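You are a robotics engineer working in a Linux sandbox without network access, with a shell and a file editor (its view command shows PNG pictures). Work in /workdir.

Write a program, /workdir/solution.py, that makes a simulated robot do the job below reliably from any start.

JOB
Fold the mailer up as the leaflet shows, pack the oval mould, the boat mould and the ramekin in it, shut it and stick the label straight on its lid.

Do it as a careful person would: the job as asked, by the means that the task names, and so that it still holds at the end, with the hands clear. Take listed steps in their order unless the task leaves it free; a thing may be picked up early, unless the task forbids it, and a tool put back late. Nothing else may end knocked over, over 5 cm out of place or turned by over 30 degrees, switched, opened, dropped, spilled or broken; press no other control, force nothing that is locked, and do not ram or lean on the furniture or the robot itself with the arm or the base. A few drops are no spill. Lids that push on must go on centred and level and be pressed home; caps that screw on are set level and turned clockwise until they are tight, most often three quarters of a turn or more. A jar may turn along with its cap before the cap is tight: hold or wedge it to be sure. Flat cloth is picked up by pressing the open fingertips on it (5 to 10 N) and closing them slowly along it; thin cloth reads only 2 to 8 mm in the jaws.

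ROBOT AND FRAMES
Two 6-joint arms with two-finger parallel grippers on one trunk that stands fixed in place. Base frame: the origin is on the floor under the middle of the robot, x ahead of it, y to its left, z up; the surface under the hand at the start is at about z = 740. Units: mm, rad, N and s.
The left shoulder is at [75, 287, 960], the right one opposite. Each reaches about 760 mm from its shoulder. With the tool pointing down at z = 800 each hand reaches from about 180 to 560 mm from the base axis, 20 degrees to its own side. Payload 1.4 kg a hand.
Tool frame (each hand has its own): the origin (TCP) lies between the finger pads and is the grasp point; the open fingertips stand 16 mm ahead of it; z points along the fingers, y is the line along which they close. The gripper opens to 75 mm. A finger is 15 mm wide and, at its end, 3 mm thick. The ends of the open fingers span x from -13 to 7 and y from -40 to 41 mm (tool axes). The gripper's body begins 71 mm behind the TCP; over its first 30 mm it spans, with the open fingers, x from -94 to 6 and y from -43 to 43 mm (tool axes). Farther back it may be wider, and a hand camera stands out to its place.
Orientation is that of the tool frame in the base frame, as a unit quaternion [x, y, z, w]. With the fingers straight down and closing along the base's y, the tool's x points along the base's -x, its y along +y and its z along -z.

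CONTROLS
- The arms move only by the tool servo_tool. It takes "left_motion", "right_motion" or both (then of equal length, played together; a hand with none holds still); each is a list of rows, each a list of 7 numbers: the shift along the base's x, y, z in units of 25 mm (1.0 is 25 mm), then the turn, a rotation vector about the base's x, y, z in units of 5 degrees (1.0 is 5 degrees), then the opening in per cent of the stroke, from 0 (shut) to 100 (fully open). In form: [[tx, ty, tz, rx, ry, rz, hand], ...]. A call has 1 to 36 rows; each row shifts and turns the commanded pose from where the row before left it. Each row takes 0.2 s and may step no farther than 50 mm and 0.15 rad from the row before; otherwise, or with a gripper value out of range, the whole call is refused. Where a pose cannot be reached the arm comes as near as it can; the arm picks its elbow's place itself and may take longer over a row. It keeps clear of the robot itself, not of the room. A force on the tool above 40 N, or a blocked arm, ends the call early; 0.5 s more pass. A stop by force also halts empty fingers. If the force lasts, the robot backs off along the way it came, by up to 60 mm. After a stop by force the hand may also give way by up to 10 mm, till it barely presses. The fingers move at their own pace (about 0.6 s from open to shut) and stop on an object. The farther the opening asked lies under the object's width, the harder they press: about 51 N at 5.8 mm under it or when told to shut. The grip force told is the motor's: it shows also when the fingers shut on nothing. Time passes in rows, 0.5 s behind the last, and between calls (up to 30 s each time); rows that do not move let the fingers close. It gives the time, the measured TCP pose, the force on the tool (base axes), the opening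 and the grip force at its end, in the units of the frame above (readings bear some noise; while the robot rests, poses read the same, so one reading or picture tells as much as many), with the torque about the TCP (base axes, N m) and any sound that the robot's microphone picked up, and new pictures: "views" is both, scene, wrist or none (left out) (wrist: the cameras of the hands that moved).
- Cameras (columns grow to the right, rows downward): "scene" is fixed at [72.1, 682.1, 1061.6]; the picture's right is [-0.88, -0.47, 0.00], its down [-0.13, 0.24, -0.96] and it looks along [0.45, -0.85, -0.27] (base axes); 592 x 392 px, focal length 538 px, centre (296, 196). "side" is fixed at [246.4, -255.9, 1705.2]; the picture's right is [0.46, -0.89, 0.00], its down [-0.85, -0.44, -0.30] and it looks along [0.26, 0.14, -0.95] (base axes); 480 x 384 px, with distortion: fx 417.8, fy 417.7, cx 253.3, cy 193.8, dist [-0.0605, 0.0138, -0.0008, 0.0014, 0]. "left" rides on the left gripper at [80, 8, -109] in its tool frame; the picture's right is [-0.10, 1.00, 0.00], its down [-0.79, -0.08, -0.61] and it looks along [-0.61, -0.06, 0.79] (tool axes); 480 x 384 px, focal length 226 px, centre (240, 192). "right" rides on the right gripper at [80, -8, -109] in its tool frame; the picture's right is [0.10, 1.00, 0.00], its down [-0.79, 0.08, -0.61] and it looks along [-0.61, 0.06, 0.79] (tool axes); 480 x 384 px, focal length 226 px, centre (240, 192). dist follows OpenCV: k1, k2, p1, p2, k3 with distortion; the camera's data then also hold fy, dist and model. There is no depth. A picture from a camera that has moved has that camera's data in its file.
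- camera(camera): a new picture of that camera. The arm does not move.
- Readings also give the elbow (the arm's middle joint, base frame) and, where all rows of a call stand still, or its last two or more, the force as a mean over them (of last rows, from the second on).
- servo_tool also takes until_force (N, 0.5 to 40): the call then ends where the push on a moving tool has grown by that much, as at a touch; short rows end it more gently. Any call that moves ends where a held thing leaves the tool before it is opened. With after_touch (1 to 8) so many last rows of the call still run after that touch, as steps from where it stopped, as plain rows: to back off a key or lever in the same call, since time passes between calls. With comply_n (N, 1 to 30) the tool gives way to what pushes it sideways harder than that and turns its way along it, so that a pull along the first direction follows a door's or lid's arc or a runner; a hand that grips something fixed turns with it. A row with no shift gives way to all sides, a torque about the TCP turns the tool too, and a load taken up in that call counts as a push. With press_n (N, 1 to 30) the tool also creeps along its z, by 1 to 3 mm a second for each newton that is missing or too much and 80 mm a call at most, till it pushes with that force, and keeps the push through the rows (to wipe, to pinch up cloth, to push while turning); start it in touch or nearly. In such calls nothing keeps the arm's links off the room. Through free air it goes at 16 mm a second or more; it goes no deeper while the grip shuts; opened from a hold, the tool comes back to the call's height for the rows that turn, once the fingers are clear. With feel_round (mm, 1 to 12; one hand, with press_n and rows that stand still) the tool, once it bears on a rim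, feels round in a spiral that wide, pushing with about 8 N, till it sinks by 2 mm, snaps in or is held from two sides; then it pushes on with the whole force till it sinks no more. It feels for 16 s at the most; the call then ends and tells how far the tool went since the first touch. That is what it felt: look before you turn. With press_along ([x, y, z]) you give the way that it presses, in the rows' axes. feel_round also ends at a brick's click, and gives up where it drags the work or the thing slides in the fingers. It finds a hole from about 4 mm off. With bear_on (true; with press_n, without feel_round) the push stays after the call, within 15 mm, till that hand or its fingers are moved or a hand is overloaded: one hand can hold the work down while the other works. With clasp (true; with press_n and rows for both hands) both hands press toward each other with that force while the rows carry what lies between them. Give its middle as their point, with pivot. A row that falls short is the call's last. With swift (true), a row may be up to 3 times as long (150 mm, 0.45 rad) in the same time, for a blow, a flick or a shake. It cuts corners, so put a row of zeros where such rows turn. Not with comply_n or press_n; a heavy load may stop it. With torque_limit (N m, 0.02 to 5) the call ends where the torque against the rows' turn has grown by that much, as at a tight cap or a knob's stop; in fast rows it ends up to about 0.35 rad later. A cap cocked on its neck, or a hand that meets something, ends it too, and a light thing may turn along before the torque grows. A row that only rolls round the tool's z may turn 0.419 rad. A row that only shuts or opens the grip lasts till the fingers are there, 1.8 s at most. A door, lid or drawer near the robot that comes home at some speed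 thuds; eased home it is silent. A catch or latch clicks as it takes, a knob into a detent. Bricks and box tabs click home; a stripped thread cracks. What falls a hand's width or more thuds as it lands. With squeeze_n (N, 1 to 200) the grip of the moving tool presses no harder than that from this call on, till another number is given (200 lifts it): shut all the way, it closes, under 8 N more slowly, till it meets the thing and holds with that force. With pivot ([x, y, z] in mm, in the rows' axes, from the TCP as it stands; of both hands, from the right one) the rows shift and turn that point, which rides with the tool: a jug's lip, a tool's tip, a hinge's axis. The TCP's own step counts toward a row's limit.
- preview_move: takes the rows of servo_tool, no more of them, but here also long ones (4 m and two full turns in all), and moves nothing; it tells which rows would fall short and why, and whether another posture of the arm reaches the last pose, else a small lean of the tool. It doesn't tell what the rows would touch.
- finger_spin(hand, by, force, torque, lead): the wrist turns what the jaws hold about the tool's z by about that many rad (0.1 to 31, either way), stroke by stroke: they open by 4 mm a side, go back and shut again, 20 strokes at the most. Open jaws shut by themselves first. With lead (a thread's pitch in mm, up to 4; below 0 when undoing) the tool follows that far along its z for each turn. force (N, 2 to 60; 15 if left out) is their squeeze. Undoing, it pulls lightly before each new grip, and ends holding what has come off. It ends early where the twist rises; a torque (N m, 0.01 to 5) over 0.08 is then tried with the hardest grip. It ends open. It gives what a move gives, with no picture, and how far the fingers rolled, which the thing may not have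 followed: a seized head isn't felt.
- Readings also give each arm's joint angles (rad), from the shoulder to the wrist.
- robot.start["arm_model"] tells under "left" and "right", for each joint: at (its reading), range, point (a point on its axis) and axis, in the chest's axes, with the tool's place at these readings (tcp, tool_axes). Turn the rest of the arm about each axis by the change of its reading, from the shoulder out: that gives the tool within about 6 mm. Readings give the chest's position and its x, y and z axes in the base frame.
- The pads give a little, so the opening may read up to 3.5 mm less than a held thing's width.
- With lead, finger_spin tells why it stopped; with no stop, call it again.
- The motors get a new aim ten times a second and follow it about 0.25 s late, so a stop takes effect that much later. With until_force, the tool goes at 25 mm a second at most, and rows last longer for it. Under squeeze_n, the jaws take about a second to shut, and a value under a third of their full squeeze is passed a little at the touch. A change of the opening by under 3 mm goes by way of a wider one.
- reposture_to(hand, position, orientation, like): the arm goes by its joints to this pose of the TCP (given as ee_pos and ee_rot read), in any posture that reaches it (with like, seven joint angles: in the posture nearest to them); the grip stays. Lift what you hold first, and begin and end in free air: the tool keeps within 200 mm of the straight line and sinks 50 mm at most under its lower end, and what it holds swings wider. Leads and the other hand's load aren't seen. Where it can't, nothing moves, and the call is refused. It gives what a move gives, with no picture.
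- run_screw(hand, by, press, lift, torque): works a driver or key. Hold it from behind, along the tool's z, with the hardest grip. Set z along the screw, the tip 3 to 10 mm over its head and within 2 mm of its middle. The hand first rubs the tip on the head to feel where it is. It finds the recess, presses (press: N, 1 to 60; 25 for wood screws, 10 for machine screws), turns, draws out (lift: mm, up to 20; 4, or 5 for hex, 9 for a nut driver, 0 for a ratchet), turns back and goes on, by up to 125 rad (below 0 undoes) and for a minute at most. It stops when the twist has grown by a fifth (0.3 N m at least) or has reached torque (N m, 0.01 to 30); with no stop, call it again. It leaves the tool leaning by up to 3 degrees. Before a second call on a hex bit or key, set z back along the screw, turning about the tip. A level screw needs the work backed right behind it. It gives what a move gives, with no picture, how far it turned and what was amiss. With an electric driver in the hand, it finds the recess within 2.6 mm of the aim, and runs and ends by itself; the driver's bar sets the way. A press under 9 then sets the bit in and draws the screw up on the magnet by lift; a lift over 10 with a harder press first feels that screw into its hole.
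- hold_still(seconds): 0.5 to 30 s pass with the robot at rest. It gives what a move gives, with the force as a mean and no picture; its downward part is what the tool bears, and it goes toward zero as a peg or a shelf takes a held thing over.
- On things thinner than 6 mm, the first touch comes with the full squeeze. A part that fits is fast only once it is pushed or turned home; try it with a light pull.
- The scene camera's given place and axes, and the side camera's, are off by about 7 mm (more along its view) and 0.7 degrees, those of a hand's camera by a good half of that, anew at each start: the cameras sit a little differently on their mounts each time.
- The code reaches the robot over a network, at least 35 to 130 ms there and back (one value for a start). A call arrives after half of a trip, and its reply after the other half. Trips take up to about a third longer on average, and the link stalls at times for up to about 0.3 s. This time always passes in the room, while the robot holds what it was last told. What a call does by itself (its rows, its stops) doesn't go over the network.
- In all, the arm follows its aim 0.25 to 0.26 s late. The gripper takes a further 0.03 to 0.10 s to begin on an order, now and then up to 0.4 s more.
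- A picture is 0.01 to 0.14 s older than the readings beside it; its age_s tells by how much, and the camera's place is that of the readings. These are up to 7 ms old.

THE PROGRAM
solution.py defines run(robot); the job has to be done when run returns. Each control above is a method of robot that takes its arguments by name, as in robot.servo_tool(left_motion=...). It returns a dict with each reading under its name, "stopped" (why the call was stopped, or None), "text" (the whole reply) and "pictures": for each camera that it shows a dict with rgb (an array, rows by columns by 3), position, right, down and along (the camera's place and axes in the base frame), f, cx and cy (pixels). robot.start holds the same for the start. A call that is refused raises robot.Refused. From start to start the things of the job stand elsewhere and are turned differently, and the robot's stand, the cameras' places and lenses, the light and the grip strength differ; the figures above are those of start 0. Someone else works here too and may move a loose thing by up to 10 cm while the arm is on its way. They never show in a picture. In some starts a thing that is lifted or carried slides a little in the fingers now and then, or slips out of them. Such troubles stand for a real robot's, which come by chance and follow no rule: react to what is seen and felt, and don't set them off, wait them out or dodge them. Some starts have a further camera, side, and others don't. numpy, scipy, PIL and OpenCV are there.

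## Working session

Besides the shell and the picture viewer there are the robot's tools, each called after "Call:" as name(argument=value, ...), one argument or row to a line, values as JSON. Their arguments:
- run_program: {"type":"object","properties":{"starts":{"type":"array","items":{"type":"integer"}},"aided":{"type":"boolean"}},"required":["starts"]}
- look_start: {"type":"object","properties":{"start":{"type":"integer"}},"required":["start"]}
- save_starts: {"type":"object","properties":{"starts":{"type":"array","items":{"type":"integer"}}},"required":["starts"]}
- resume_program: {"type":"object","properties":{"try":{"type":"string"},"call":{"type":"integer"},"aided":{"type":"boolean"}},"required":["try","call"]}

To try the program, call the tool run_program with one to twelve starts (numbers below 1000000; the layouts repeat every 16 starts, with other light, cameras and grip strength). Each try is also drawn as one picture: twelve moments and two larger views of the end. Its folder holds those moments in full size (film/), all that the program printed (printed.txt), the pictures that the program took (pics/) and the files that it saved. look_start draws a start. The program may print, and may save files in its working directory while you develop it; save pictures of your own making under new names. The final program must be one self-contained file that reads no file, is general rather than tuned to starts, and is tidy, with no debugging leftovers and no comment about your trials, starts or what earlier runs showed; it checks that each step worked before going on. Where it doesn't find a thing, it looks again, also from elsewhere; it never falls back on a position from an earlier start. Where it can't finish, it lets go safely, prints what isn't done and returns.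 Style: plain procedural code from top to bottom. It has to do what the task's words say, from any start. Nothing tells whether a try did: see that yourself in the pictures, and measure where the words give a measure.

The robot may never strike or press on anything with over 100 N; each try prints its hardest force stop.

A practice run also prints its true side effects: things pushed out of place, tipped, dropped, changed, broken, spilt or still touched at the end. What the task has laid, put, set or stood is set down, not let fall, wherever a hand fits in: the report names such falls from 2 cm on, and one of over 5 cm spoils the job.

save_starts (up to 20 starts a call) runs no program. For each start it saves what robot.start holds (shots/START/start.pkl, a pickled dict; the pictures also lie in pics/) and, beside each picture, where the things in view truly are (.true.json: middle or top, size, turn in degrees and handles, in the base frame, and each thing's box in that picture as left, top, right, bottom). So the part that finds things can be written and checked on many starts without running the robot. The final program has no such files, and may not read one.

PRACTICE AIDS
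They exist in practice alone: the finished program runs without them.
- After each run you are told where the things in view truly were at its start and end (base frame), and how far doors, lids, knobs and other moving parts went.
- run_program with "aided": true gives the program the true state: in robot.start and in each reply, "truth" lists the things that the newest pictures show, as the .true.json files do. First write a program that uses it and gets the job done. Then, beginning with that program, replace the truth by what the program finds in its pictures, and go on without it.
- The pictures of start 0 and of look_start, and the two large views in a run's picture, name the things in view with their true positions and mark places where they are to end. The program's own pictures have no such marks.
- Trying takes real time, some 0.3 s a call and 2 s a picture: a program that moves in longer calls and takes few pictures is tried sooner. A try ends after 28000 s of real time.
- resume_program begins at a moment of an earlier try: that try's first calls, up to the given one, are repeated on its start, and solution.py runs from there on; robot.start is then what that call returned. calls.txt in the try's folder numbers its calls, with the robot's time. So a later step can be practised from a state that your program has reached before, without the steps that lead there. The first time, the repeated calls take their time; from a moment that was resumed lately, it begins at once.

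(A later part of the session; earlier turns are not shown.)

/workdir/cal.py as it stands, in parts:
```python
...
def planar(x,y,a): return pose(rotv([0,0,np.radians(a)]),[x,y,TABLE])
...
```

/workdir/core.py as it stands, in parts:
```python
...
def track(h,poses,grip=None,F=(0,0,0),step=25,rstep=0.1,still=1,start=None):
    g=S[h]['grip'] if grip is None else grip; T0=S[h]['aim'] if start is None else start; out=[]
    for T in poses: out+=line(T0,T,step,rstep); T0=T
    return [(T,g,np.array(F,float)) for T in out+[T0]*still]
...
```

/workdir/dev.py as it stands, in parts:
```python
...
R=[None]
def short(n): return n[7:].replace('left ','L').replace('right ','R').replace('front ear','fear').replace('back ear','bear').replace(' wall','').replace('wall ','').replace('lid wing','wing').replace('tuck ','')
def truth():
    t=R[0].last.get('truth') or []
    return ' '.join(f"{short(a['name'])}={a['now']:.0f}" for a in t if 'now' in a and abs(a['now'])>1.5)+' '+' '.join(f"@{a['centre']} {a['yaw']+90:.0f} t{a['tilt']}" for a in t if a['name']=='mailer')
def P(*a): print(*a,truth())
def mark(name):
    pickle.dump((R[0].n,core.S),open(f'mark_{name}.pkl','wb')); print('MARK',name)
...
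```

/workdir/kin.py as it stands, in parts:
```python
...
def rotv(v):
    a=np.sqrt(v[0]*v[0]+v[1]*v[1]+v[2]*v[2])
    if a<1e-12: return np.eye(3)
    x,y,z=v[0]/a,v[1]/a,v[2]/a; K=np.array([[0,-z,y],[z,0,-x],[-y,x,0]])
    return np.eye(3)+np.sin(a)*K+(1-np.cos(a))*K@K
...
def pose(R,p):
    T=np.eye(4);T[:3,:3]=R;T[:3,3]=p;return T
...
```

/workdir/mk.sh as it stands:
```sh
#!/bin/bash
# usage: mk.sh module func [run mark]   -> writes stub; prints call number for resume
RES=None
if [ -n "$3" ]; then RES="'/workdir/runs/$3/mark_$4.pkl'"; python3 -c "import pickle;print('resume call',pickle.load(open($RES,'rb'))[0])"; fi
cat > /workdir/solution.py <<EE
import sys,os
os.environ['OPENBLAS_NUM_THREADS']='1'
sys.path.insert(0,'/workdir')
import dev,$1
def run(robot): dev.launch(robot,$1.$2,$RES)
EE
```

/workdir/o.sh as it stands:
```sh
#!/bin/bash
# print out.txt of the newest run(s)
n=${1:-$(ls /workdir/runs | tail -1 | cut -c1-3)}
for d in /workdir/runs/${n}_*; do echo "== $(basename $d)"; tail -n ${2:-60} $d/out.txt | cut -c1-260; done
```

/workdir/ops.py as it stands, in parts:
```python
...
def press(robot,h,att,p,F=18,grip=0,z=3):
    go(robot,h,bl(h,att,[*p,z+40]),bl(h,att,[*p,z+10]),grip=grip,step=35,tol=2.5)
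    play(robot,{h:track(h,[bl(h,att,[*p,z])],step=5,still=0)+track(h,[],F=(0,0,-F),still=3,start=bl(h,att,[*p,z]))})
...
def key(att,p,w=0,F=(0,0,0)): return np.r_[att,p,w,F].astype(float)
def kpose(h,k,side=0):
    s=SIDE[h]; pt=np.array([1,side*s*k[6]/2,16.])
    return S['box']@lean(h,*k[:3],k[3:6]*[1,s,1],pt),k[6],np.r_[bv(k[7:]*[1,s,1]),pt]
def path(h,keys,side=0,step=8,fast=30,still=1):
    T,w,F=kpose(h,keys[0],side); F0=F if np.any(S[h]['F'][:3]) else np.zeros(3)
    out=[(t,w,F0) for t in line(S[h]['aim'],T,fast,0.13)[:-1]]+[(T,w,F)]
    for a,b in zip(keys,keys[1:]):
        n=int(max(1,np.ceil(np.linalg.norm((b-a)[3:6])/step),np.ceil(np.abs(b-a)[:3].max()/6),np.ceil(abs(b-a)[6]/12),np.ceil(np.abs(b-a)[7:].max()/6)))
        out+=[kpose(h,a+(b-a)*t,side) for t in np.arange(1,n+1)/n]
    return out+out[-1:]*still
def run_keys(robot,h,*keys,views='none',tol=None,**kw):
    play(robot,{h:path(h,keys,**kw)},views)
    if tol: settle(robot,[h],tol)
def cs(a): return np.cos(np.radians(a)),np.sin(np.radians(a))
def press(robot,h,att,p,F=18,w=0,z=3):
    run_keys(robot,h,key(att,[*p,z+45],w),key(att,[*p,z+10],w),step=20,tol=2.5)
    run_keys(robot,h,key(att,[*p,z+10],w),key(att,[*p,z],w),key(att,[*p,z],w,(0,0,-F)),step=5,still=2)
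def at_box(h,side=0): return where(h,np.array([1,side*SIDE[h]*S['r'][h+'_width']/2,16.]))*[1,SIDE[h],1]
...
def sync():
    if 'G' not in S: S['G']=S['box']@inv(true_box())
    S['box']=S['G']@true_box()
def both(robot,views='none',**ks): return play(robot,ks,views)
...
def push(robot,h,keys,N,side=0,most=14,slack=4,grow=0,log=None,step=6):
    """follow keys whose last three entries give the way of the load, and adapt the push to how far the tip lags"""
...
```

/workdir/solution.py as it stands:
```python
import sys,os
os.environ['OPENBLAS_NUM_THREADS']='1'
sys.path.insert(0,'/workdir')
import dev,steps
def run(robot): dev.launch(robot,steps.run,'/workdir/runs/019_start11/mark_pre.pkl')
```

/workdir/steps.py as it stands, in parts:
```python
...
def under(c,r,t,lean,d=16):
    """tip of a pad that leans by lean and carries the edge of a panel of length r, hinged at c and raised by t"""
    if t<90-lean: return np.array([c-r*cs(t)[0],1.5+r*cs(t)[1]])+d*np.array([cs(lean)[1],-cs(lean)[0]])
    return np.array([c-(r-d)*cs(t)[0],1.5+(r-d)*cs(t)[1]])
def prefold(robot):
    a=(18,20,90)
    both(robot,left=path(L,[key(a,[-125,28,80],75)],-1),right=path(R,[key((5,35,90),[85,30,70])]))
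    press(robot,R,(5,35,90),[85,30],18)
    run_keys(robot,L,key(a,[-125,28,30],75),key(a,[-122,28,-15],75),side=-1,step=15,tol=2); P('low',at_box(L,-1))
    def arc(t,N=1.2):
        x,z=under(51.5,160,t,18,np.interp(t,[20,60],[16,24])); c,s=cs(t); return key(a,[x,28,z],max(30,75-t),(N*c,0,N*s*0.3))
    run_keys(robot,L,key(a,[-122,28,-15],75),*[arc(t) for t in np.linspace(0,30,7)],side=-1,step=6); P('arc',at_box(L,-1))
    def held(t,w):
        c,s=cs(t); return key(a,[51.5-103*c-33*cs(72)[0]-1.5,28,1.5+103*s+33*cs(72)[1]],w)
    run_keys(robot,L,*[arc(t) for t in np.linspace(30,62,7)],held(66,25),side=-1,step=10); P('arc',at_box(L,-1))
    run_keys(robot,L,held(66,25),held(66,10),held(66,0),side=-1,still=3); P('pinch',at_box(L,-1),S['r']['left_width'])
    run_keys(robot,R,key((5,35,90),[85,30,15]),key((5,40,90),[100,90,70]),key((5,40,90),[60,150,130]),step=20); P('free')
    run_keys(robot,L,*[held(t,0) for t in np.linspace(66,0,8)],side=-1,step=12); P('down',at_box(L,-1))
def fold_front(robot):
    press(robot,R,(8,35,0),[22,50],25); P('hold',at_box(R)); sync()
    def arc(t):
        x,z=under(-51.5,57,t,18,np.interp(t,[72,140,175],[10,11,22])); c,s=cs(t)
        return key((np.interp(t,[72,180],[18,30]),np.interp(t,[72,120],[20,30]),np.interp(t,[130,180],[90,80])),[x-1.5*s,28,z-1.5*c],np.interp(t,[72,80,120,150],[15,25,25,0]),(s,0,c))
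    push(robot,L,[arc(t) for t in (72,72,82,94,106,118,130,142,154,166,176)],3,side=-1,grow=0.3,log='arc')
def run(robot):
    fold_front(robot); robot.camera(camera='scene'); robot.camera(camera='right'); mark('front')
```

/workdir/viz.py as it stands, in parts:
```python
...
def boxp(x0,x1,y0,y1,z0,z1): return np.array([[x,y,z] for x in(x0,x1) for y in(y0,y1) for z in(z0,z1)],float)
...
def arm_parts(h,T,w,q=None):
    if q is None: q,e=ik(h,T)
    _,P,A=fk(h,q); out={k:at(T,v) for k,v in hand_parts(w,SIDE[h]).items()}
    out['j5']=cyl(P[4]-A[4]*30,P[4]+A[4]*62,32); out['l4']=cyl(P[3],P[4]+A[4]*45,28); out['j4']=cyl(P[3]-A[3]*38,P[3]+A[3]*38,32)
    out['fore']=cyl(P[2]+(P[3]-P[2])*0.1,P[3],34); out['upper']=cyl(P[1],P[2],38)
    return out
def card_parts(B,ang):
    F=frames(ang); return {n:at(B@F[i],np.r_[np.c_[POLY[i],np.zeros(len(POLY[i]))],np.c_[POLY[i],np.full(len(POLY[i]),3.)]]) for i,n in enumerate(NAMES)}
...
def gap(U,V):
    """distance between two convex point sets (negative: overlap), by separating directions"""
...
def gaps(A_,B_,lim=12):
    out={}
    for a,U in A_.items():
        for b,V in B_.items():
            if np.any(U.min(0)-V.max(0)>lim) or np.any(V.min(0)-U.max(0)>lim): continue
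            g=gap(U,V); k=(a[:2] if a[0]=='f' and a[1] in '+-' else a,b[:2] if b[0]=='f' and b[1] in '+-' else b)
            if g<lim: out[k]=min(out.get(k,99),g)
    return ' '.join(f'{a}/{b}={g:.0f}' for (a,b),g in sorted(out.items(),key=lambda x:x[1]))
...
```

Call:
resume_program(
  try="019_start11",
  call=32,
  aided=true,
)

```text
start 11: the program ran to its end; ended at 85 s after 20 calls; force stops 0; side effects: sb box is still touched; sb box front is still touched; picture: runs/020_start11/film.png
truly, at the start (base frame, mm): mailer middle [427.0, -25.0, 741.0], turned -90.0 degrees; oval mould middle [450.0, -374.0, 749.0], turned -26.0 degrees; mailer inside top [431.0, -25.0, 743.0], turned -90.0 degrees; boat mould middle [470.0, 304.0, 748.0], turned 167.0 degrees; ramekin middle [577.0, 300.0, 751.0], turned 129.0 degrees; label middle [524.0, -355.0, 815.0], turned -90.0 degrees; mailer right front ear middle [348.0, -132.0, 741.0], turned to -0.0 degrees (shut 90.0, open 0.0); mailer left front ear middle [348.0, 83.0, 741.0], turned to -0.0 degrees (shut 90.0, open 0.0); mailer right wall top middle [427.0, -174.0, 741.0], turned to -0.0 degrees (shut 90.0, open 0.0); mailer right outer wall middle [427.0, -142.0, 741.0], turned to -0.0 degrees (shut 90.0, open 0.0); mailer right inner wall middle [427.0, -206.0, 741.0], turned to -0.0 degrees (shut 90.0, open 0.0); mailer left wall top middle [427.0, 125.0, 741.0], turned to -0.0 degrees (shut 90.0, open 0.0); mailer left outer wall middle [427.0, 93.0, 741.0], turned to -0.0 degrees (shut 90.0, open 0.0); mailer left inner wall middle [427.0, 157.0, 741.0], turned to -0.0 degrees (shut 90.0, open 0.0); mailer front wall middle [347.0, -24.0, 741.0], turned to -0.0 degrees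 (shut 90.0, open 0.0); mailer right back ear middle [506.0, -132.0, 741.0], turned to 0.0 degrees (shut 90.0, open 0.0)
truly, at the end (base frame, mm): mailer middle [440.0, -20.0, 741.0], turned -91.0 degrees; oval mould middle [450.0, -374.0, 749.0], turned -26.0 degrees; mailer inside top [444.0, -20.0, 743.0], turned -91.0 degrees; boat mould middle [470.0, 304.0, 748.0], turned 167.0 degrees; ramekin middle [577.0, 300.0, 751.0], turned 129.0 degrees; label middle [524.0, -355.0, 815.0], turned -90.0 degrees; mailer front wall middle [416.0, -19.0, 751.0], turned to 161.5 degrees (shut 90.0, open 0.0); mailer left front ear middle [409.0, 70.0, 771.0], turned to -78.8 degrees (shut 90.0, open 0.0); mailer right outer wall middle [439.0, -137.0, 742.0], turned to 0.2 degrees (shut 90.0, open 0.0); mailer right front ear middle [407.0, -108.0, 771.0], turned to -78.8 degrees (shut 90.0, open 0.0); mailer right back ear middle [515.0, -128.0, 755.0], turned to 0.2 degrees (shut 90.0, open 0.0); mailer back wall middle [517.0, -21.0, 755.0], turned to 28.5 degrees (shut 90.0, open 0.0); mailer left outer wall middle [442.0, 98.0, 742.0], turned to 0.3 degrees (shut 90.0, open 0.0); mailer right wall top middle [438.0, -169.0, 742.0], turned to -0.0 degrees (shut 90.0, open 0.0); mailer left back ear middle [517.0, 87.0, 755.0], turned to 0.3 degrees (shut 90.0, open 0.0); mailer left wall top middle [442.0, 130.0, 742.0], turned to -0.0 degrees (shut 90.0, open 0.0)
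truly, parts that move: mailer right front ear turns from 90 (shut) to 0 (open) degrees: -0 at the start, -78.9 to -0 on the way, -78.8 at the end; mailer left front ear turns from 90 (shut) to 0 (open) degrees: -0 at the start, -78.9 to -0 on the way, -78.8 at the end; mailer right wall top turns from 90 (shut) to 0 (open) degrees: -0 at the start, -0 to -0 on the way, -0 at the end; mailer right outer wall turns from 90 (shut) to 0 (open) degrees: -0 at the start, -0 to 2.2 on the way, 0.2 at the end; mailer right inner wall turns from 90 (shut) to 0 (open) degrees: -0 at the start, -0 to -0 on the way, -0 at the end; mailer left wall top turns from 90 (shut) to 0 (open) degrees: -0 at the start, -0 to -0 on the way, -0 at the end; mailer left outer wall turns from 90 (shut) to 0 (open) degrees: -0 at the start, -0 to 1 on the way, 0.3 at the end; mailer left inner wall turns from 90 (shut) to 0 (open) degrees: -0 at the start, -0 to -0 on the way, -0 at the end
```

```bash
cd /workdir && ./o.sh
```

```text
== 020_start11
36 hold [16.5 52.9 -6.6] front=69 back=29 @[438.0, -20.0, 741.0] 1 t0
37 arc [-67.5  28.   45.7] [-63.7  27.2  43.7] N 3.3 lag -2.9 front=73 back=29 @[439.0, -20.0, 741.0] 0 t0
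38 arc [-59.5  28.   47.7] [-57.8  27.6  45.2] N 3.3 lag -1.5 front=81 back=29 @[439.0, -20.0, 741.0] 0 t0
39 arc [-49.7  28.   48.2] [-47.8  27.9  46.6] N 3.4 lag -2.1 front=93 back=29 @[439.0, -20.0, 741.0] 0 t0
40 arc [-40.1  28.   46.6] [-35.6  28.1  46.3] N 3.4 lag -4.4 front=109 back=29 @[440.0, -20.0, 741.0] 0 t0
41 arc [-31.1  28.   43.1] [-30.8  29.5  41.4] N 3.0 lag -1.0 front=117 back=29 @[440.0, -20.0, 741.0] 0 t0
42 arc [-23.   28.   37.8] [-22.3  30.9  35.6] N 3.0 lag -2.0 front=132 back=29 @[440.0, -20.0, 741.0] 0 t0
43 arc [-16.7  28.   30.6] [-12.1  30.2  36.5] N 2.5 lag 1.7 front=139 Rfear=-8 Lfear=-8 back=29 @[440.0, -20.0, 741.0] 0 t0
44 arc [-14.8  28.   21.1] [-2.8 28.3 35.5] N 3.6 lag 7.7 front=146 Rfear=-25 Lfear=-25 back=28 @[440.0, -20.0, 741.0] -1 t0
45 arc [-14.8  28.   21.1] [-1.2 29.3 33. ] N 6.2 lag 4.8 front=149 Rfear=-33 Lfear=-33 back=28 @[440.0, -20.0, 741.0] -1 t0
46 arc [-14.8  28.   21.1] [ 0.7 30.2 32. ] N 7.9 lag 3.0 front=151 Lfear=-42 Rfear=-42 back=28 @[440.0, -20.0, 741.0] -1 t0
47 arc [-15.2  28.   12.1] [ 3.  29.5 23.5] N 9.2 lag 6.7 front=159 Lfear=-71 Rfear=-71 back=28 @[440.0, -20.0, 741.0] -1 t0
48 arc [-15.2  28.   12.1] [ 3.1 29.6 21.9] N 10.6 lag 5.1 front=160 Lfear=-75 Rfear=-75 back=28 @[440.0, -20.0, 741.0] -1 t0
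49 arc [-15.2  28.   12.1] [ 2.8 30.3 21.5] N 11.7 lag 4.7 front=161 Lfear=-76 Rfear=-76 back=28 @[440.0, -20.0, 741.0] -1 t0
50 arc [-16.7  28.    5.4] [ 2.4 31.7 19.3] N 13.0 lag 12.5 front=162 Lfear=-79 Rfear=-79 back=28 @[440.0, -20.0, 741.0] -1 t0
52 MARK front
52 END real 27 cpu 1 sim None
```

```bash
cd /workdir
cat > /tmp/c2.py <<'EOF'
import sys; sys.path.insert(0,'/workdir')
from ops import *
from viz import *
import itertools
def mingap(A_,B_):
    m=30
    for a,U in A_.items():
        for b,V in B_.items():
            if np.any(U.min(0)-V.max(0)>m) or np.any(V.min(0)-U.max(0)>m): continue
            m=min(m,gap(U,V))
    return m
S['box']=B=planar(430,-25,0)
res=[]
for back,out,spin,(x,y) in itertools.product((0,15,30,45),(35,50,60),(-45,0,45,90),((-35,70),(-20,110),(-35,135))):
    T=kpose(L,key((back,out,spin),[x,y,4]))[0]; q,e=ik(L,T)
    if e>1: continue
    p=arm_parts(L,T,0,q); p={k:v for k,v in p.items() if k not in('upper','fore')}
    low=min(v[:,2].min() for k,v in p.items() if k[0]!='f')-740
    if low<15: continue
    c=card_parts(B,{'front':76}); gf=mingap(p,{k:c[k] for k in('front','fearL')})
    if gf<3: continue
    best=0
    for th in (100,110,120,130,140):
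        c=card_parts(B,{'back':th}); g=mingap(p,{k:c[k] for k in('back','lid','flap','wingL','bearL')})
        if g<3: break
        best=th
    res.append((best,back,out,spin,x,y,round(low),round(gf)))
for r in sorted(res,reverse=True)[:28]: print(r)
EOF
time python3 /tmp/c2.py
```

```text
(140, 30, 35, 0, -35, 135, 30, 9)
(140, 30, 35, -45, -20, 110, 18, 8)
(140, 30, 35, -45, -35, 135, 18, 10)
(140, 15, 50, 0, -20, 110, 16, 22)
(140, 15, 50, 0, -35, 135, 16, 12)
(140, 15, 35, 0, -35, 135, 37, 11)
(140, 15, 35, -45, -20, 110, 16, 17)
(140, 15, 35, -45, -35, 135, 16, 11)
(140, 0, 50, 0, -20, 110, 18, 26)
(140, 0, 50, 0, -35, 135, 18, 12)
(140, 0, 35, 0, -35, 135, 41, 12)
(110, 30, 35, 0, -20, 110, 30, 9)
(110, 15, 35, 90, -20, 110, 40, 12)
(110, 15, 35, 90, -35, 135, 40, 8)
(100, 15, 35, 45, -35, 135, 34, 12)
(100, 0, 35, 90, -35, 135, 43, 14)
(100, 0, 35, 90, -35, 70, 43, 5)
(0, 15, 35, 45, -20, 110, 34, 13)
(0, 15, 35, 0, -20, 110, 37, 23)
(0, 15, 35, 0, -35, 70, 37, 4)
(0, 0, 50, 0, -35, 70, 18, 11)
(0, 0, 35, 90, -20, 110, 43, 24)
(0, 0, 35, 45, -20, 110, 46, 25)
(0, 0, 35, 45, -35, 135, 46, 13)
(0, 0, 35, 45, -35, 70, 46, 10)
(0, 0, 35, 0, -20, 110, 41, 26)
(0, 0, 35, 0, -35, 70, 41, 11)
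real	0m5.305s
user	0m4.653s
sys	0m0.256s
```

```bash
cd /workdir
cat >> viz.py <<'EOF'
def sweep(B,h,items,side=0,other=None,lim=5,edge=200):
    """items: (label,key,angles)"""
    import ops
    S['box']=B; q=None
    for lab,k,ang in items:
        T,w,_=ops.kpose(h,k,side); q,e=ik(h,T,q); p=arm_parts(h,T,w,q); p.pop('upper')
        s=f"{lab}: "+(f'UNREACH {e:.0f} q={np.degrees(q).round()} ' if e>1 else '')+gaps(p,card_parts(B,ang),lim)+' '+gaps({k:v for k,v in p.items() if k[0]!='f' or k=='fore'},{'table':boxp(edge,900,-600,600,715,740),'stand':boxp(-100,130,-450,450,850,920)},15)
        if other is not None:
            To,wo,_=ops.kpose(OTHER[h],other); s+=' LR '+gaps(p,arm_parts(OTHER[h],To,wo),25)
        print(s)
EOF
cat > /tmp/c3.py <<'EOF'
import sys; sys.path.insert(0,'/workdir')
from ops import *
from viz import *
def lidkey(t):
    c,s=cs(t); dn=7*s+24*max(c,0); r=np.interp(t,[30,145],[176,170])
    return key((np.interp(t,[30,90],[12,0]),45,np.interp(t,[100,145],[0,30])),[51.5+r*c+dn*s,55,1.5+r*s-dn*c])
def earkey(sg,e,wall=78,r=36,z=28):
    c,s=cs(e); x=sg*(51.5+z/np.tan(np.radians(wall))-r*s+7*c); y=84.8+r*c+7*s
    if sg>0: att=(np.interp(e,[0,45,100],[0,10,35]),np.interp(e,[45,135],[45,20]),0)
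    else: att=(np.interp(e,[0,90,135],[25,15,0]),np.interp(e,[0,90,135],[10,25,15]),np.interp(e,[0,135],[0,0]))
    return key(att,[x,y,z])
for B in (planar(440,-25,0),planar(300,-25,0)):
  print('--',B[:2,3])
  sweep(B,R,[(t,lidkey(t),{'front':76,'back':t-min(t-29,35)/3,'lid':min(t-29,35)/2}) for t in (29,50,70,90,110,130,147)],other=key((0,35,0),[-20,115,3]))
  sweep(B,R,[(f'b{e}',earkey(1,e),{'front':76,'back':78,'lid':5,'bearR':e}) for e in (0,30,60,90,115,135)],other=key((0,35,0),[-20,115,3]))
  sweep(B,R,[(f'f{e}',earkey(-1,e),{'front':78,'back':76,'lid':5,'bearR':76,'fearR':e}) for e in (0,30,60,90,115,135)],other=key((0,35,0),[-20,115,3]))
EOF
python3 /tmp/c3.py
```

```text
-- [440. -25.]
29: UNREACH 37 q=[ 8. 80. 25. 48. 50. 24.] f+/flap=-6 f-/flap=2  LR 
50: UNREACH 29 q=[ 9. 73. 25. 59. 48. 21.] f+/flap=-4 f-/flap=2  LR 
70: UNREACH 7 q=[ 9. 71. 21. 73. 47. 18.] f+/flap=1 f-/flap=4  LR 
90: f-/flap=0 f+/flap=1  LR 
110: f+/flap=0 f-/flap=0  LR 
130: f-/flap=-1 f+/flap=0  LR 
147: f-/flap=-2 f+/flap=-1  LR 
b0: f+/bearR=-2 f-/bearR=-1  LR 
b30: f+/bearR=0 f-/bearR=2  LR 
b60: f+/bearR=1 f-/bearR=3  LR 
b90: f+/bearR=1 f-/bearR=4  LR 
b115: f+/bearR=3 f-/bearR=4  LR 
b135: f+/bearR=2 f-/bearR=3 f-/wingR=4 f+/wingR=5  LR 
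f0: f+/fearR=-6 f-/fearR=-5  LR 
f30: f+/fearR=-4 f-/fearR=-2  LR 
f60: f+/fearR=2 f-/fearR=4  LR 
f90: f+/fearR=2  LR 
f115: f+/fearR=1 f-/fearR=2  LR 
f135: f+/fearR=-0 f-/wingR=0 f+/lid=0 f-/fearR=1 f+/wingR=1 body/wingR=1 body/lid=2 f-/lid=4  LR 
-- [300. -25.]
29: f+/flap=-6 f-/flap=2  LR 
50: f+/flap=-4 f-/flap=2  LR 
70: f+/flap=1 f-/flap=4  LR 
90: f-/flap=0 f+/flap=1  LR 
110: f+/flap=0 f-/flap=0  LR 
130: f-/flap=-1 f+/flap=0  LR 
147: f-/flap=-2 f+/flap=-1 cam/stand=-11 stalk/stand=7 LR 
b0: f+/bearR=-2 f-/bearR=-1  LR 
b30: f+/bearR=0 f-/bearR=2  LR 
b60: f+/bearR=1 f-/bearR=3  LR 
b90: f+/bearR=1 f-/bearR=4  LR 
b115: f+/bearR=3 f-/bearR=4  LR 
b135: f+/bearR=2 f-/bearR=3 f-/wingR=4 f+/wingR=5  LR 
f0: f+/fearR=-6 f-/fearR=-5 stalk/stand=-25 cam/stand=-22 j5/stand=4 l4/stand=10 LR 
f30: f+/fearR=-4 f-/fearR=-2 cam/stand=-25 stalk/stand=-0 LR 
f60: f+/fearR=2 f-/fearR=4 cam/stand=-3 LR 
f90: f+/fearR=2 cam/stand=2 LR 
f115: f+/fearR=1 f-/fearR=2  LR 
f135: f+/fearR=-0 f-/wingR=0 f+/lid=0 f-/fearR=1 f+/wingR=1 body/wingR=1 body/lid=2 f-/lid=4  LR 
```

```bash
cd /workdir && python3 - <<'EOF'
s=open('/workdir/steps.py').read()
s=s[:s.index('def fold_front')]+'''def fold_front(robot):
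    press(robot,R,(8,35,0),[22,50],25); P('hold',at_box(R)); sync()
    def arc(t):
        x,z=under(-51.5,57,t,18,11); c,s=cs(t)
        return key((18,20,90),[x-1.5*s,28,z-1.5*c],np.interp(t,[72,80,120,150],[15,25,25,15]),(s,0,c))
    push(robot,L,[arc(t) for t in (72,72,95,118,132,140)],3,side=-1,most=4.5); P('front',at_box(L,-1))
    free=lambda t:np.r_[arc(t)[:7],0,0,0]
    run_keys(robot,L,*[free(t) for t in (130,110,90,70)],key((18,20,90),[-80,28,80],25),key((0,35,0),[-20,115,90]),side=-1,step=15); P('off')
def lidkey(t):
    c,s=cs(t); dn=7*s+28*max(c,0); r=np.interp(t,[30,145],[176,170])
    return key((np.interp(t,[30,90],[20,0]),np.interp(t,[30,90],[42,45]),np.interp(t,[100,145],[0,30])),[51.5+r*c+dn*s,55,1.5+r*s-dn*c])
def fold_back(robot):
    press(robot,L,(0,35,0),[-20,115],25); sync()
    k=lidkey(25); out=np.r_[0,0,0,0,32,12,0,0,0,0]
    run_keys(robot,R,key((8,35,0),[22,50,20]),key((8,35,0),[30,90,70]),key((20,42,0),[170,150,130]),k+out*2,k+out,step=25); P('by',at_box(R))
    run_keys(robot,R,k+out,k,lidkey(40)); P('in',at_box(R))
    for t0,t1 in((40,70),(70,100),(100,125),(125,138),(138,148)):
        run_keys(robot,R,*[lidkey(t) for t in np.linspace(t0,t1,4)],step=15); P('lid',t1,lidkey(t1)[3:6],at_box(R))
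    run_keys(robot,R,*[lidkey(t) for t in np.linspace(148,76,8)],step=25); P('back')
    run_keys(robot,R,lidkey(76),lidkey(76)+out*2,key((0,45,0),[100,175,120]),step=25); P('off')
def earkey(sg,e,wall=78,r=36,z=28):
    c,s=cs(e); d=np.interp(e,[0,60],[10,6]); x=sg*(51.5+z/np.tan(np.radians(wall))-r*s+d*c); y=84.8+r*c+d*s
    if sg>0: att=(np.interp(e,[0,45,100],[0,10,35]),np.interp(e,[45,135],[45,20]),0)
    else: att=(np.interp(e,[0,90,135],[25,15,15]),np.interp(e,[0,90,135],[10,25,15]),0)
    return key(att,[x,y,z])
def fold_ears(robot,h):
    up=lambda k,dz:k+np.r_[0,0,0,0,0,dz,0,0,0,0]
    for sg in(1,-1):
        sync(); k=earkey(sg,-20)
        run_keys(robot,h,*([k+np.r_[0,0,0,0,45,45,0,0,0,0]] if sg>0 else [up(k,50)]),k,step=20); P('at',at_box(h))
        for a,b in((-20,45),(45,90),(90,120),(120,140)):
            run_keys(robot,h,*[earkey(sg,e) for e in np.linspace(a,b,4)]); P('ear',b,earkey(sg,b)[3:6],at_box(h))
        run_keys(robot,h,earkey(sg,140),earkey(sg,115),up(earkey(sg,100),50),step=15); P('off')
def run(robot):
    fold_front(robot); mark('front'); fold_back(robot); mark('back'); fold_ears(robot,R); robot.camera(camera='scene'); robot.camera(camera='left'); mark('earsR')
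'''
s=s.replace("run_keys(robot,L,*[held(t,0) for t in np.linspace(66,0,8)],side=-1,step=12)","run_keys(robot,L,*[held(t,0)-np.r_[0,0,0,(66-t)/66*25,0,0,0,0,0,0] for t in np.linspace(66,0,8)],side=-1,step=12)")
s=s.replace("def run(robot):\n","def run(robot):\n    sync(); prefold(robot); sync(); mark('pre')\n")
open('/workdir/steps.py','w').write(s)
s=open('/workdir/dev.py').read()
s=s.replace("def truth():\n    t=R[0].last.get('truth') or []","def truth():\n    t=R[0].last.get('truth') or []")
open('/workdir/dev.py','w').write(s)
EOF
./mk.sh steps run 008_start11 cal
```

```text
resume call 19
```

Call:
resume_program(
  try="008_start11",
  call=19,
  aided=true,
)

```text
start 11: the program ran to its end; ended at 136 s after 50 calls; force stops 0; side effects: sb box left side is still touched; picture: runs/021_start11/film.png
truly, at the start (base frame, mm): mailer middle [427.0, -25.0, 741.0], turned -90.0 degrees; oval mould middle [450.0, -374.0, 749.0], turned -26.0 degrees; mailer inside top [431.0, -25.0, 743.0], turned -90.0 degrees; boat mould middle [470.0, 304.0, 748.0], turned 167.0 degrees; ramekin middle [577.0, 300.0, 751.0], turned 129.0 degrees; label middle [524.0, -355.0, 815.0], turned -90.0 degrees; mailer right front ear middle [348.0, -132.0, 741.0], turned to -0.0 degrees (shut 90.0, open 0.0); mailer left front ear middle [348.0, 83.0, 741.0], turned to -0.0 degrees (shut 90.0, open 0.0); mailer right wall top middle [427.0, -174.0, 741.0], turned to -0.0 degrees (shut 90.0, open 0.0); mailer right outer wall middle [427.0, -142.0, 741.0], turned to -0.0 degrees (shut 90.0, open 0.0); mailer right inner wall middle [427.0, -206.0, 741.0], turned to -0.0 degrees (shut 90.0, open 0.0); mailer left wall top middle [427.0, 125.0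, 741.0], turned to -0.0 degrees (shut 90.0, open 0.0); mailer left outer wall middle [427.0, 93.0, 741.0], turned to -0.0 degrees (shut 90.0, open 0.0); mailer left inner wall middle [427.0, 157.0, 741.0], turned to -0.0 degrees (shut 90.0, open 0.0); mailer front wall middle [347.0, -24.0, 741.0], turned to -0.0 degrees (shut 90.0, open 0.0); mailer right back ear middle [506.0, -132.0, 741.0], turned to 0.0 degrees (shut 90.0, open 0.0)
truly, at the end (base frame, mm): mailer middle [429.0, -20.0, 742.0], turned -88.0 degrees; oval mould middle [450.0, -374.0, 749.0], turned -26.0 degrees; mailer inside top [433.0, -20.0, 743.0], turned -88.0 degrees; boat mould middle [470.0, 304.0, 748.0], turned 167.0 degrees; ramekin middle [577.0, 300.0, 751.0], turned 129.0 degrees; label middle [524.0, -355.0, 815.0], turned -90.0 degrees; mailer left outer wall middle [425.0, 98.0, 741.0], turned to -0.0 degrees (shut 90.0, open 0.0); mailer left wall top middle [424.0, 130.0, 741.0], turned to 1.3 degrees (shut 90.0, open 0.0); mailer left front ear middle [365.0, 86.0, 767.0], turned to -1.0 degrees (shut 90.0, open 0.0); mailer left inner wall middle [424.0, 161.0, 742.0], turned to -0.0 degrees (shut 90.0, open 0.0); mailer right front ear middle [373.0, -129.0, 768.0], turned to 3.4 degrees (shut 90.0, open 0.0); mailer left back ear middle [493.0, 90.0, 764.0], turned to -1.0 degrees (shut 90.0, open 0.0); mailer right back ear middle [482.0, -112.0, 776.0], turned to 65.4 degrees (shut 90.0, open 0.0); mailer right outer wall middle [433.0, -137.0, 742.0], turned to -0.0 degrees (shut 90.0, open 0.0); mailer front wall middle [368.0, -22.0, 769.0], turned to 71.2 degrees (shut 90.0, open 0.0); mailer right wall top middle [434.0, -170.0, 742.0], turned to 1.0 degrees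 (shut 90.0, open 0.0)
truly, parts that move: mailer right front ear turns from 90 (shut) to 0 (open) degrees: -0 at the start, -2.4 to 17.1 on the way, 3.4 at the end; mailer left front ear turns from 90 (shut) to 0 (open) degrees: -0 at the start, -2.4 to -0 on the way, -1 at the end; mailer right wall top turns from 90 (shut) to 0 (open) degrees: -0 at the start, -0 to 4.1 on the way, 1 at the end; mailer right outer wall turns from 90 (shut) to 0 (open) degrees: -0 at the start, -6.5 to 2.4 on the way, -0 at the end; mailer right inner wall turns from 90 (shut) to 0 (open) degrees: -0 at the start, -0 to 0.8 on the way, 0.8 at the end; mailer left wall top turns from 90 (shut) to 0 (open) degrees: -0 at the start, -0 to 1.3 on the way, 1.3 at the end; mailer left outer wall turns from 90 (shut) to 0 (open) degrees: -0 at the start, -0.1 to 2.6 on the way, -0 at the end; mailer left inner wall turns from 90 (shut) to 0 (open) degrees: -0 at the start, -0 to -0 on the way, -0 at the end
```

```bash
cd /workdir && ./o.sh
```

```text
== 021_start11
27 low [-120.    26.8  -14.3]  @[427.0, -25.0, 742.0] 0 t0
28 arc [-91.7  29.7  58.5] front=6 back=22 Router=2 @[432.0, -23.0, 761.0] -1 t22
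29 arc [-13.7  26.9 123.6] front=5 back=61 Router=2 @[456.0, -23.0, 787.0] -2 t61
30 pinch [ -3.   26.4 128.3] 2.6 front=7 back=64 Router=2 @[459.0, -23.0, 788.0] -2 t65
31 free front=8 back=58 @[466.0, -24.0, 793.0] 0 t63
32 down [-73.2  23.7  41.7] front=64 @[423.0, -22.0, 745.0] 0 t3
32 MARK pre
35 hold [17.7 51.4 -4.9] front=67 back=28 @[421.0, -21.0, 741.0] 0 t0
40 front [-21.2  29.9  30.2] front=136 Rfear=-2 Lfear=-2 back=28 @[423.0, -21.0, 741.0] -1 t0
41 off back=28 front=71 @[423.0, -21.0, 741.0] -1 t0
41 MARK front
47 by [227.1  86.1  66.6] front=71 back=28 @[423.0, -21.0, 742.0] -1 t0
48 in [200.8  57.8  89.3] Louter=3 front=71 @[423.0, -21.0, 746.0] -1 t3
49 lid 70 [126.2  55.  159.4] [126.8  59.8 146.8] Louter=3 lid=6 front=71 @[423.0, -21.0, 745.0] -1 t3
50 lid 100 [ 28.4  55.  172.4] [ 36.1  53.9 172.6] lid=7 front=71 @[423.0, -21.0, 743.0] -1 t1
51 lid 125 [-41.9  55.  144.9] [-38.4  53.5 151.1] lid=7 front=71 @[423.0, -21.0, 742.0] -1 t0
52 lid 138 [-72.  55. 119.] [-71.   52.5 121.8] lid=7 @[423.0, -21.0, 741.0] -1 t0
53 lid 148 [-90.7  55.   94.7] [-85.9  52.7  96.5] Lbear=-3 lid=16 @[423.0, -21.0, 742.0] -1 t0
54 back lid=3 front=71 @[423.0, -21.0, 742.0] -1 t0
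55 off front=71 back=72 @[423.0, -21.0, 742.0] -1 t0
55 MARK back
56 at [ 71.6 114.8  25.4]  @[423.0, -21.0, 742.0] -1 t0
57 ear 45 [ 36.9 115.2  28. ] [ 36.1 120.   23.6] Rbear=38 @[423.0, -21.0, 742.0] -1 t0
58 ear 90 [21.5 90.8 28. ] [14.1 91.6 22.8] Rbear=82 @[423.0, -21.0, 742.0] -1 t1
59 ear 120 [23.3 72.  28. ] [24.  69.5 25. ] Rbear=116 back=61 @[423.0, -21.0, 741.0] -1 t0
60 ear 140 [29.7 61.1 28. ] [24.6 65.  25.7] Rbear=124 back=59 @[423.0, -21.0, 742.0] -1 t0
61 off Rbear=66 @[423.0, -21.0, 742.0] -1 t0
62 at [-83.5 117.4  22.8] front=71 @[423.0, -21.0, 742.0] -1 t0
63 ear 45 [-36.9 115.2  28. ] [-44.  116.   27.9] Rfear=17 Router=-2 Rbear=66 @[423.0, -21.0, 742.0] -1 t1
64 ear 90 [-21.5  90.8  28. ] [-42.3 104.3  22.1] Rfear=17 Louter=2 Router=-6 Rtop=4 Rbear=66 @[424.0, -21.0, 744.0] 0 t2
65 ear 120 [-23.3  72.   28. ] [-37.   72.5  26.9] Rfear=4 front=119 Rbear=66 @[428.0, -20.0, 742.0] 2 t0
66 ear 140 [-29.7  61.1  28. ] [-37.   58.9  29.5] Rfear=4 front=117 Rbear=66 @[429.0, -20.0, 742.0] 2 t0
67 off Rfear=3 Rbear=65 front=71 @[429.0, -20.0, 742.0] 2 t0
69 MARK earsR
69 END real 100 cpu 3 sim None
```

```bash
cd /workdir && python3 - <<'EOF'
s=open('/workdir/steps.py').read()
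s=s[:s.index('def earkey')]+'''def mv(k,x=0,y=0,z=0,w=0): return k+np.r_[0,0,0,x,y,z,w,0,0,0]
GRIP=key((0,35,90),[-51.5,48,30])
def grip_front(robot,h):
    run_keys(robot,h,mv(GRIP,-7,30,55,50),mv(GRIP,-7,0,0,50),step=15,tol=2)
    run_keys(robot,h,mv(GRIP,-7,0,0,50),mv(GRIP,0,0,0,12),GRIP,still=3); P('grip',at_box(h),S['r'][h+'_width'])
def ungrip(robot,h):
    run_keys(robot,h,GRIP,mv(GRIP,-3,0,0,30),mv(GRIP,-3,35,50,30),step=20)
def earkey(sg,e,wall=80,r=37,z=24):
    c,s=cs(e); d=np.interp(e,[0,60],[10 if sg>0 else 16,6]); x=sg*(51.5+z/np.tan(np.radians(wall if sg>0 else 90))-r*s+d*c); y=84.8+r*c+d*s
    if sg>0: att=(np.interp(e,[0,45,100],[0,10,35]),np.interp(e,[45,135],[45,15]),0)
    else: att=(np.interp(e,[0,90,135],[25,18,18]),np.interp(e,[0,90,135],[10,25,10]),0)
    N=np.interp(e,[0,30],[0,1.3])
    return key(att,[x,y,z],0,(-sg*c*N,-s*N,0))
def free(k): return np.r_[k[:7],0,0,0]
def fold_ears(robot,h):
    for sg in(1,-1):
        k=earkey(sg,-20)
        run_keys(robot,h,mv(k,0,45,45) if sg>0 else mv(k,z=50),k,step=20); P('at',at_box(h))
        for a,b in((-20,90),(90,150)):
            run_keys(robot,h,*[earkey(sg,e) for e in np.linspace(a,b,7)]); P('ear',b,earkey(sg,b)[3:6],at_box(h))
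        run_keys(robot,h,free(earkey(sg,150)),free(earkey(sg,120)),free(earkey(sg,90)),mv(free(earkey(sg,80)),0,15,45),step=15); P('off')
def rolled(h,a):
    c=np.array([0,88.2*SIDE[h],0]); Rm=rotv([-np.radians(a)*SIDE[h],0,0]); B=S['box']
    return B@pose(Rm,c-Rm@c)@inv(B)@kpose(h,GRIP)[0]
def sidekey(a):
    c,s=cs(a); r=104; d=np.interp(a,[15,60],[14,6])
    return key((np.interp(a,[20,90],[15,28]),np.interp(a,[30,90],[45,20]),0),[0,88.2+r*c+d*s,1.5+r*s-d*c],0,(0,-s*0.8,c*0.8))
def overkey(b):
    c,s=cs(b); r=np.interp(b,[0,90],[46,48]); d=np.interp(b,[0,70],[6,1.5]); y=87-r*s+d*c
    return key((28,np.interp(b,[0,75],[20,0]),0),[0,y,59.6+r*c+d*s],np.interp(b,[30,75],[0,57]),(0,-c*1.8,-s*1.8))
def tuckkey(b):
    c,s=cs(b); r=42; y=81.4-r*c-1.5*s
    return key((28,0,0),[0,y,59.6-r*s+1.5*c],np.interp(b,[0,60,90],[96,92,89.7])-y,(0,0,-2*c))
def roll_side(robot,h):
    o=OTHER[h]; a=(15,45,0)
    both(robot,**{h:path(h,[key(a,[0,200,90]),key(a,[0,235,50])]),o:track(o,[rolled(o,8)],step=5,rstep=0.03)}); P('rolled')
    run_keys(robot,h,key(a,[0,235,50]),key(a,[0,225,14]),key(a,[0,195,14]),sidekey(25)); P('under',at_box(h))
    both(robot,**{h:path(h,[sidekey(t) for t in(25,35,45)]),o:track(o,[rolled(o,0)],step=5,rstep=0.03)}); P('45',at_box(h))
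    for t0,t1 in((45,70),(70,90)): run_keys(robot,h,*[sidekey(t) for t in np.linspace(t0,t1,4)]); P('side',t1,at_box(h))
    for t0,t1 in((0,30),(30,60),(60,90)): run_keys(robot,h,*[overkey(t) for t in np.linspace(t0,t1,4)],side=-1); P('over',t1,overkey(t1)[3:6],at_box(h,-1))
    mark('over'+h)
    for t0,t1 in((0,30),(30,60),(60,75),(75,90)): run_keys(robot,h,*[tuckkey(t) for t in np.linspace(t0,t1,4)],side=-1,step=5); P('tuck',t1,tuckkey(t1)[3:7],at_box(h,-1),S['r'][h+'_width'],sound())
    k=key((28,0,0),[0,84.8,18])
    run_keys(robot,h,mv(k,w=6),still=3); P('squeeze',S['r'][h+'_width'],sound())
    run_keys(robot,h,mv(k,w=25),mv(k,w=25,z=70),step=20); P('off',sound())
def sound(): return [l for l in S['r']['text'].split('\\n') if 'sound' in l or 'click' in l]
def run(robot):
    robot.camera(camera='side'); sync()
    grip_front(robot,R); run_keys(robot,L,key((0,35,0),[-20,115,15]),key((0,45,0),[20,170,80])); sync(); fold_ears(robot,L)
    grip_front(robot,L); ungrip(robot,R); sync(); run_keys(robot,R,key((0,45,0),[20,170,90])); fold_ears(robot,R); robot.camera(camera='side'); mark('ears')
    sync(); roll_side(robot,R); robot.camera(camera='side'); mark('sideR')
'''
open('/workdir/steps.py','w').write(s)
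EOF
./mk.sh steps run 021_start11 back
```

```text
resume call 55
```

Call:
resume_program(
  try="021_start11",
  call=55,
  aided=true,
)

```text
start 11: the program ran to its end; ended at 218 s after 46 calls; force stops 0; side effects: sb box front is still touched; picture: runs/022_start11/film.png
truly, at the start (base frame, mm): mailer middle [427.0, -25.0, 741.0], turned -90.0 degrees; oval mould middle [450.0, -374.0, 749.0], turned -26.0 degrees; mailer inside top [431.0, -25.0, 743.0], turned -90.0 degrees; boat mould middle [470.0, 304.0, 748.0], turned 167.0 degrees; ramekin middle [577.0, 300.0, 751.0], turned 129.0 degrees; label middle [524.0, -355.0, 815.0], turned -90.0 degrees; mailer right front ear middle [348.0, -132.0, 741.0], turned to -0.0 degrees (shut 90.0, open 0.0); mailer left front ear middle [348.0, 83.0, 741.0], turned to -0.0 degrees (shut 90.0, open 0.0); mailer right wall top middle [427.0, -174.0, 741.0], turned to -0.0 degrees (shut 90.0, open 0.0); mailer right outer wall middle [427.0, -142.0, 741.0], turned to -0.0 degrees (shut 90.0, open 0.0); mailer right inner wall middle [427.0, -206.0, 741.0], turned to -0.0 degrees (shut 90.0, open 0.0); mailer left wall top middle [427.0, 125.0, 741.0], turned to -0.0 degrees (shut 90.0, open 0.0); mailer left outer wall middle [427.0, 93.0, 741.0], turned to -0.0 degrees (shut 90.0, open 0.0); mailer left inner wall middle [427.0, 157.0, 741.0], turned to -0.0 degrees (shut 90.0, open 0.0); mailer front wall middle [347.0, -24.0, 741.0], turned to -0.0 degrees (shut 90.0, open 0.0); mailer right back ear middle [506.0, -132.0, 741.0], turned to 0.0 degrees (shut 90.0, open 0.0)
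truly, at the end (base frame, mm): mailer middle [427.0, -18.0, 742.0], turned -89.0 degrees; oval mould middle [450.0, -374.0, 749.0], turned -26.0 degrees; mailer inside top [431.0, -17.0, 743.0], turned -89.0 degrees; boat mould middle [470.0, 304.0, 748.0], turned 167.0 degrees; ramekin middle [577.0, 300.0, 751.0], turned 129.0 degrees; label middle [524.0, -355.0, 815.0], turned -90.0 degrees; mailer left front ear middle [395.0, 70.0, 769.0], turned to 81.6 degrees (shut 90.0, open 0.0); mailer right wall top middle [429.0, -103.0, 800.0], turned to 80.2 degrees (shut 90.0, open 0.0); mailer front wall middle [375.0, -19.0, 770.0], turned to 90.0 degrees (shut 90.0, open 0.0); mailer right inner wall middle [429.0, -99.0, 773.0], turned to 99.0 degrees (shut 90.0, open 0.0); mailer right outer wall middle [429.0, -106.0, 771.0], turned to 89.6 degrees (shut 90.0, open 0.0); mailer right front ear middle [400.0, -103.0, 769.0], turned to 89.4 degrees (shut 90.0, open 0.0); mailer left outer wall middle [424.0, 100.0, 742.0], turned to 0.9 degrees (shut 90.0, open 0.0); mailer left back ear middle [475.0, 75.0, 776.0], turned to 73.0 degrees (shut 90.0, open 0.0); mailer left wall top middle [423.0, 132.0, 743.0], turned to 1.1 degrees (shut 90.0, open 0.0); mailer right back ear middle [498.0, -123.0, 763.0], turned to -1.5 degrees (shut 90.0, open 0.0)
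truly, parts that move: mailer right front ear turns from 90 (shut) to 0 (open) degrees: -0 at the start, -4.1 to 163.1 on the way, 89.4 at the end; mailer left front ear turns from 90 (shut) to 0 (open) degrees: -0 at the start, -4.1 to 158.4 on the way, 81.6 at the end; mailer right wall top turns from 90 (shut) to 0 (open) degrees: -0 at the start, -0 to 99.8 on the way, 80.2 at the end; mailer right outer wall turns from 90 (shut) to 0 (open) degrees: -0 at the start, -0 to 90.5 on the way, 89.6 at the end; mailer right inner wall turns from 90 (shut) to 0 (open) degrees: -0 at the start, -0 to 103.4 on the way, 99 at the end; mailer left wall top turns from 90 (shut) to 0 (open) degrees: -0 at the start, -0 to 1.2 on the way, 1.1 at the end; mailer left outer wall turns from 90 (shut) to 0 (open) degrees: -0 at the start, -0.1 to 6.9 on the way, 0.9 at the end; mailer left inner wall turns from 90 (shut) to 0 (open) degrees: -0 at the start, -0 to 0.2 on the way, 0.2 at the end
```

```bash
cd /workdir && ./o.sh
```

```text
== 022_start11
62 grip [-53.   48.3  29.6] 2.3 front=91 @[421.0, -21.0, 742.0] -2 t0
64 at [ 76.8 115.5  27.1] front=90 @[422.0, -19.0, 742.0] -1 t0
65 ear 90 [18.7 90.8 24. ] [16.3 93.  23.7] Lbear=75 front=92 @[418.0, -23.0, 742.0] 0 t0
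66 ear 150 [32.  55.8 24. ] [37.9 57.  29. ] Lbear=141 front=92 back=57 lid=2 @[419.0, -23.0, 742.0] -1 t0
67 off front=91 Lbear=73 @[419.0, -22.0, 742.0] 0 t0
68 at [-83.7 113.7  21.7] front=91 back=58 @[419.0, -22.0, 742.0] 0 t0
69 ear 90 [-14.5  90.8  24. ] [-15.7  87.7  23.7] Lfear=83 front=90 Lbear=73 @[424.0, -22.0, 742.0] -1 t1
70 ear 150 [-27.8  55.8  24. ] [-25.3  56.8  24.7] Lfear=158 front=90 Lbear=73 back=59 @[423.0, -22.0, 742.0] -1 t1
71 off front=90 Lfear=82 Lbear=73 @[423.0, -22.0, 742.0] -1 t1
75 grip [-51.4  49.8  31.5] 2.5 Lfear=82 front=90 Lbear=73 back=59 @[422.0, -20.0, 743.0] 0 t1
78 at [ 80.  119.9  31.7] Lfear=82 Rbear=-6 front=90 Lbear=73 @[422.0, -18.0, 742.0] 0 t1
79 ear 90 [18.7 90.8 24. ] [16.8 78.7 29. ] Lfear=82 front=90 Lbear=73 back=52 @[421.0, -18.0, 742.0] -1 t1
80 ear 150 [32.  55.8 24. ] [38.2 48.9 28.8] Lfear=82 front=90 back=52 Lbear=73 @[421.0, -18.0, 742.0] -1 t0
81 off Lfear=82 front=90 Lbear=73 @[422.0, -18.0, 742.0] 0 t0
82 at [-84.9 112.8  22.1] Lfear=82 front=90 Lbear=73 @[422.0, -18.0, 742.0] 0 t0
83 ear 90 [-14.5  90.8  24. ] [-17.2  89.2  23.6] Rfear=82 Lfear=82 front=90 Lbear=73 @[424.0, -17.0, 742.0] 0 t1
84 ear 150 [-27.8  55.8  24. ] [-26.1  53.2  25.7] Rfear=163 Lfear=82 front=90 Lbear=73 back=53 @[424.0, -17.0, 742.0] 0 t1
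85 off Lfear=82 front=90 Rfear=85 Lbear=73 @[424.0, -17.0, 742.0] 0 t0
86 MARK ears
87 rolled Lfear=82 front=89 Louter=7 Lbear=73 back=53 @[425.0, -19.0, 756.0] 0 t8
88 under [ -0.  187.2  35.3] Rinner=4 Lfear=82 Rtop=4 front=89 Router=6 Louter=7 Lbear=73 Rfear=85 Rbear=-2 @[427.0, -17.0, 757.0] 0 t8
89 45 [  1.2 165.5  70.1] Rinner=8 Lfear=82 Rtop=9 front=89 Router=37 Rfear=85 Lbear=73 Rbear=-4 @[426.0, -21.0, 744.0] 1 t2
90 side 70 [ -0.3 125.8  97.2] Rinner=6 Lfear=82 Rtop=6 front=89 Router=66 Rfear=87 Lbear=73 @[426.0, -20.0, 743.0] 1 t1
91 side 90 [ -2.5  91.8 103.6] Rinner=5 Lfear=82 Rtop=6 front=89 Router=87 Rfear=89 Lbear=73 @[426.0, -19.0, 743.0] 1 t1
92 over 30 [  0.   67.2 102.1] [-3.3 67.2 99.9] Rinner=13 Lfear=82 Rtop=22 front=89 Router=90 Rfear=90 Lbear=73 @[426.0, -18.0, 742.0] 1 t1
93 over 60 [ 0.  47.1 85.1] [-2.9 39.7 85.1] Rinner=12 Lfear=82 Rtop=57 front=89 Router=90 Rfear=90 Lbear=73 @[426.0, -18.0, 742.0] 1 t1
94 over 90 [ 0.  39.  61.1] [-4.1 37.  61.8] Rinner=11 Rtop=87 Lfear=82 Router=86 Rfear=89 front=90 Lbear=73 @[426.0, -18.0, 742.0] 1 t0
94 MARK overright
95 tuck 30 [ 0.  44.3 39.9 49.7] [-2.2 43.9 37.3] 49.8 [] Rinner=26 Rtop=99 Router=88 Rfear=89 Lfear=82 front=90 Lbear=73 back=53 @[426.0, -19.0, 742.0] 1 t0
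96 tuck 60 [ 0.  59.1 24.  32.9] [ 0.6 57.  25.8] 32.8 [] Rinner=48 Router=90 Rtop=100 Rfear=90 Lfear=82 front=90 Lbear=73 back=53 @[426.0, -19.0, 742.0] 1 t0
97 tuck 75 [ 0.  69.1 19.4 21.8] [ 1.5 65.4 23.4] 23.3 [] Rinner=64 Router=90 Rfear=90 Rtop=96 Lfear=82 front=90 Lbear=73 @[426.0, -18.0, 742.0] 1 t0
98 STOP stopped in row 5 (right hand): the held thing left the tool; the commanded pose is now the measured one
98 tuck 90 [ 0.  79.9 17.6  9.8] [ 3.  79.6 21.3] 9.9 [] Rinner=103 Router=90 Rfear=90 Rtop=77 Lfear=82 front=90 Lbear=73 @[427.0, -17.0, 741.0] 1 t0
99 squeeze 8.7 [] Rinner=103 Router=90 Rfear=90 Rtop=77 Lfear=82 front=90 Lbear=73 @[427.0, -17.0, 742.0] 1 t0
100 off [] Lfear=82 Rtop=80 front=90 Rinner=99 Router=90 Rfear=89 Lbear=73 @[427.0, -18.0, 742.0] 1 t0
101 MARK sideR
101 END real 128 cpu 3 sim None
```

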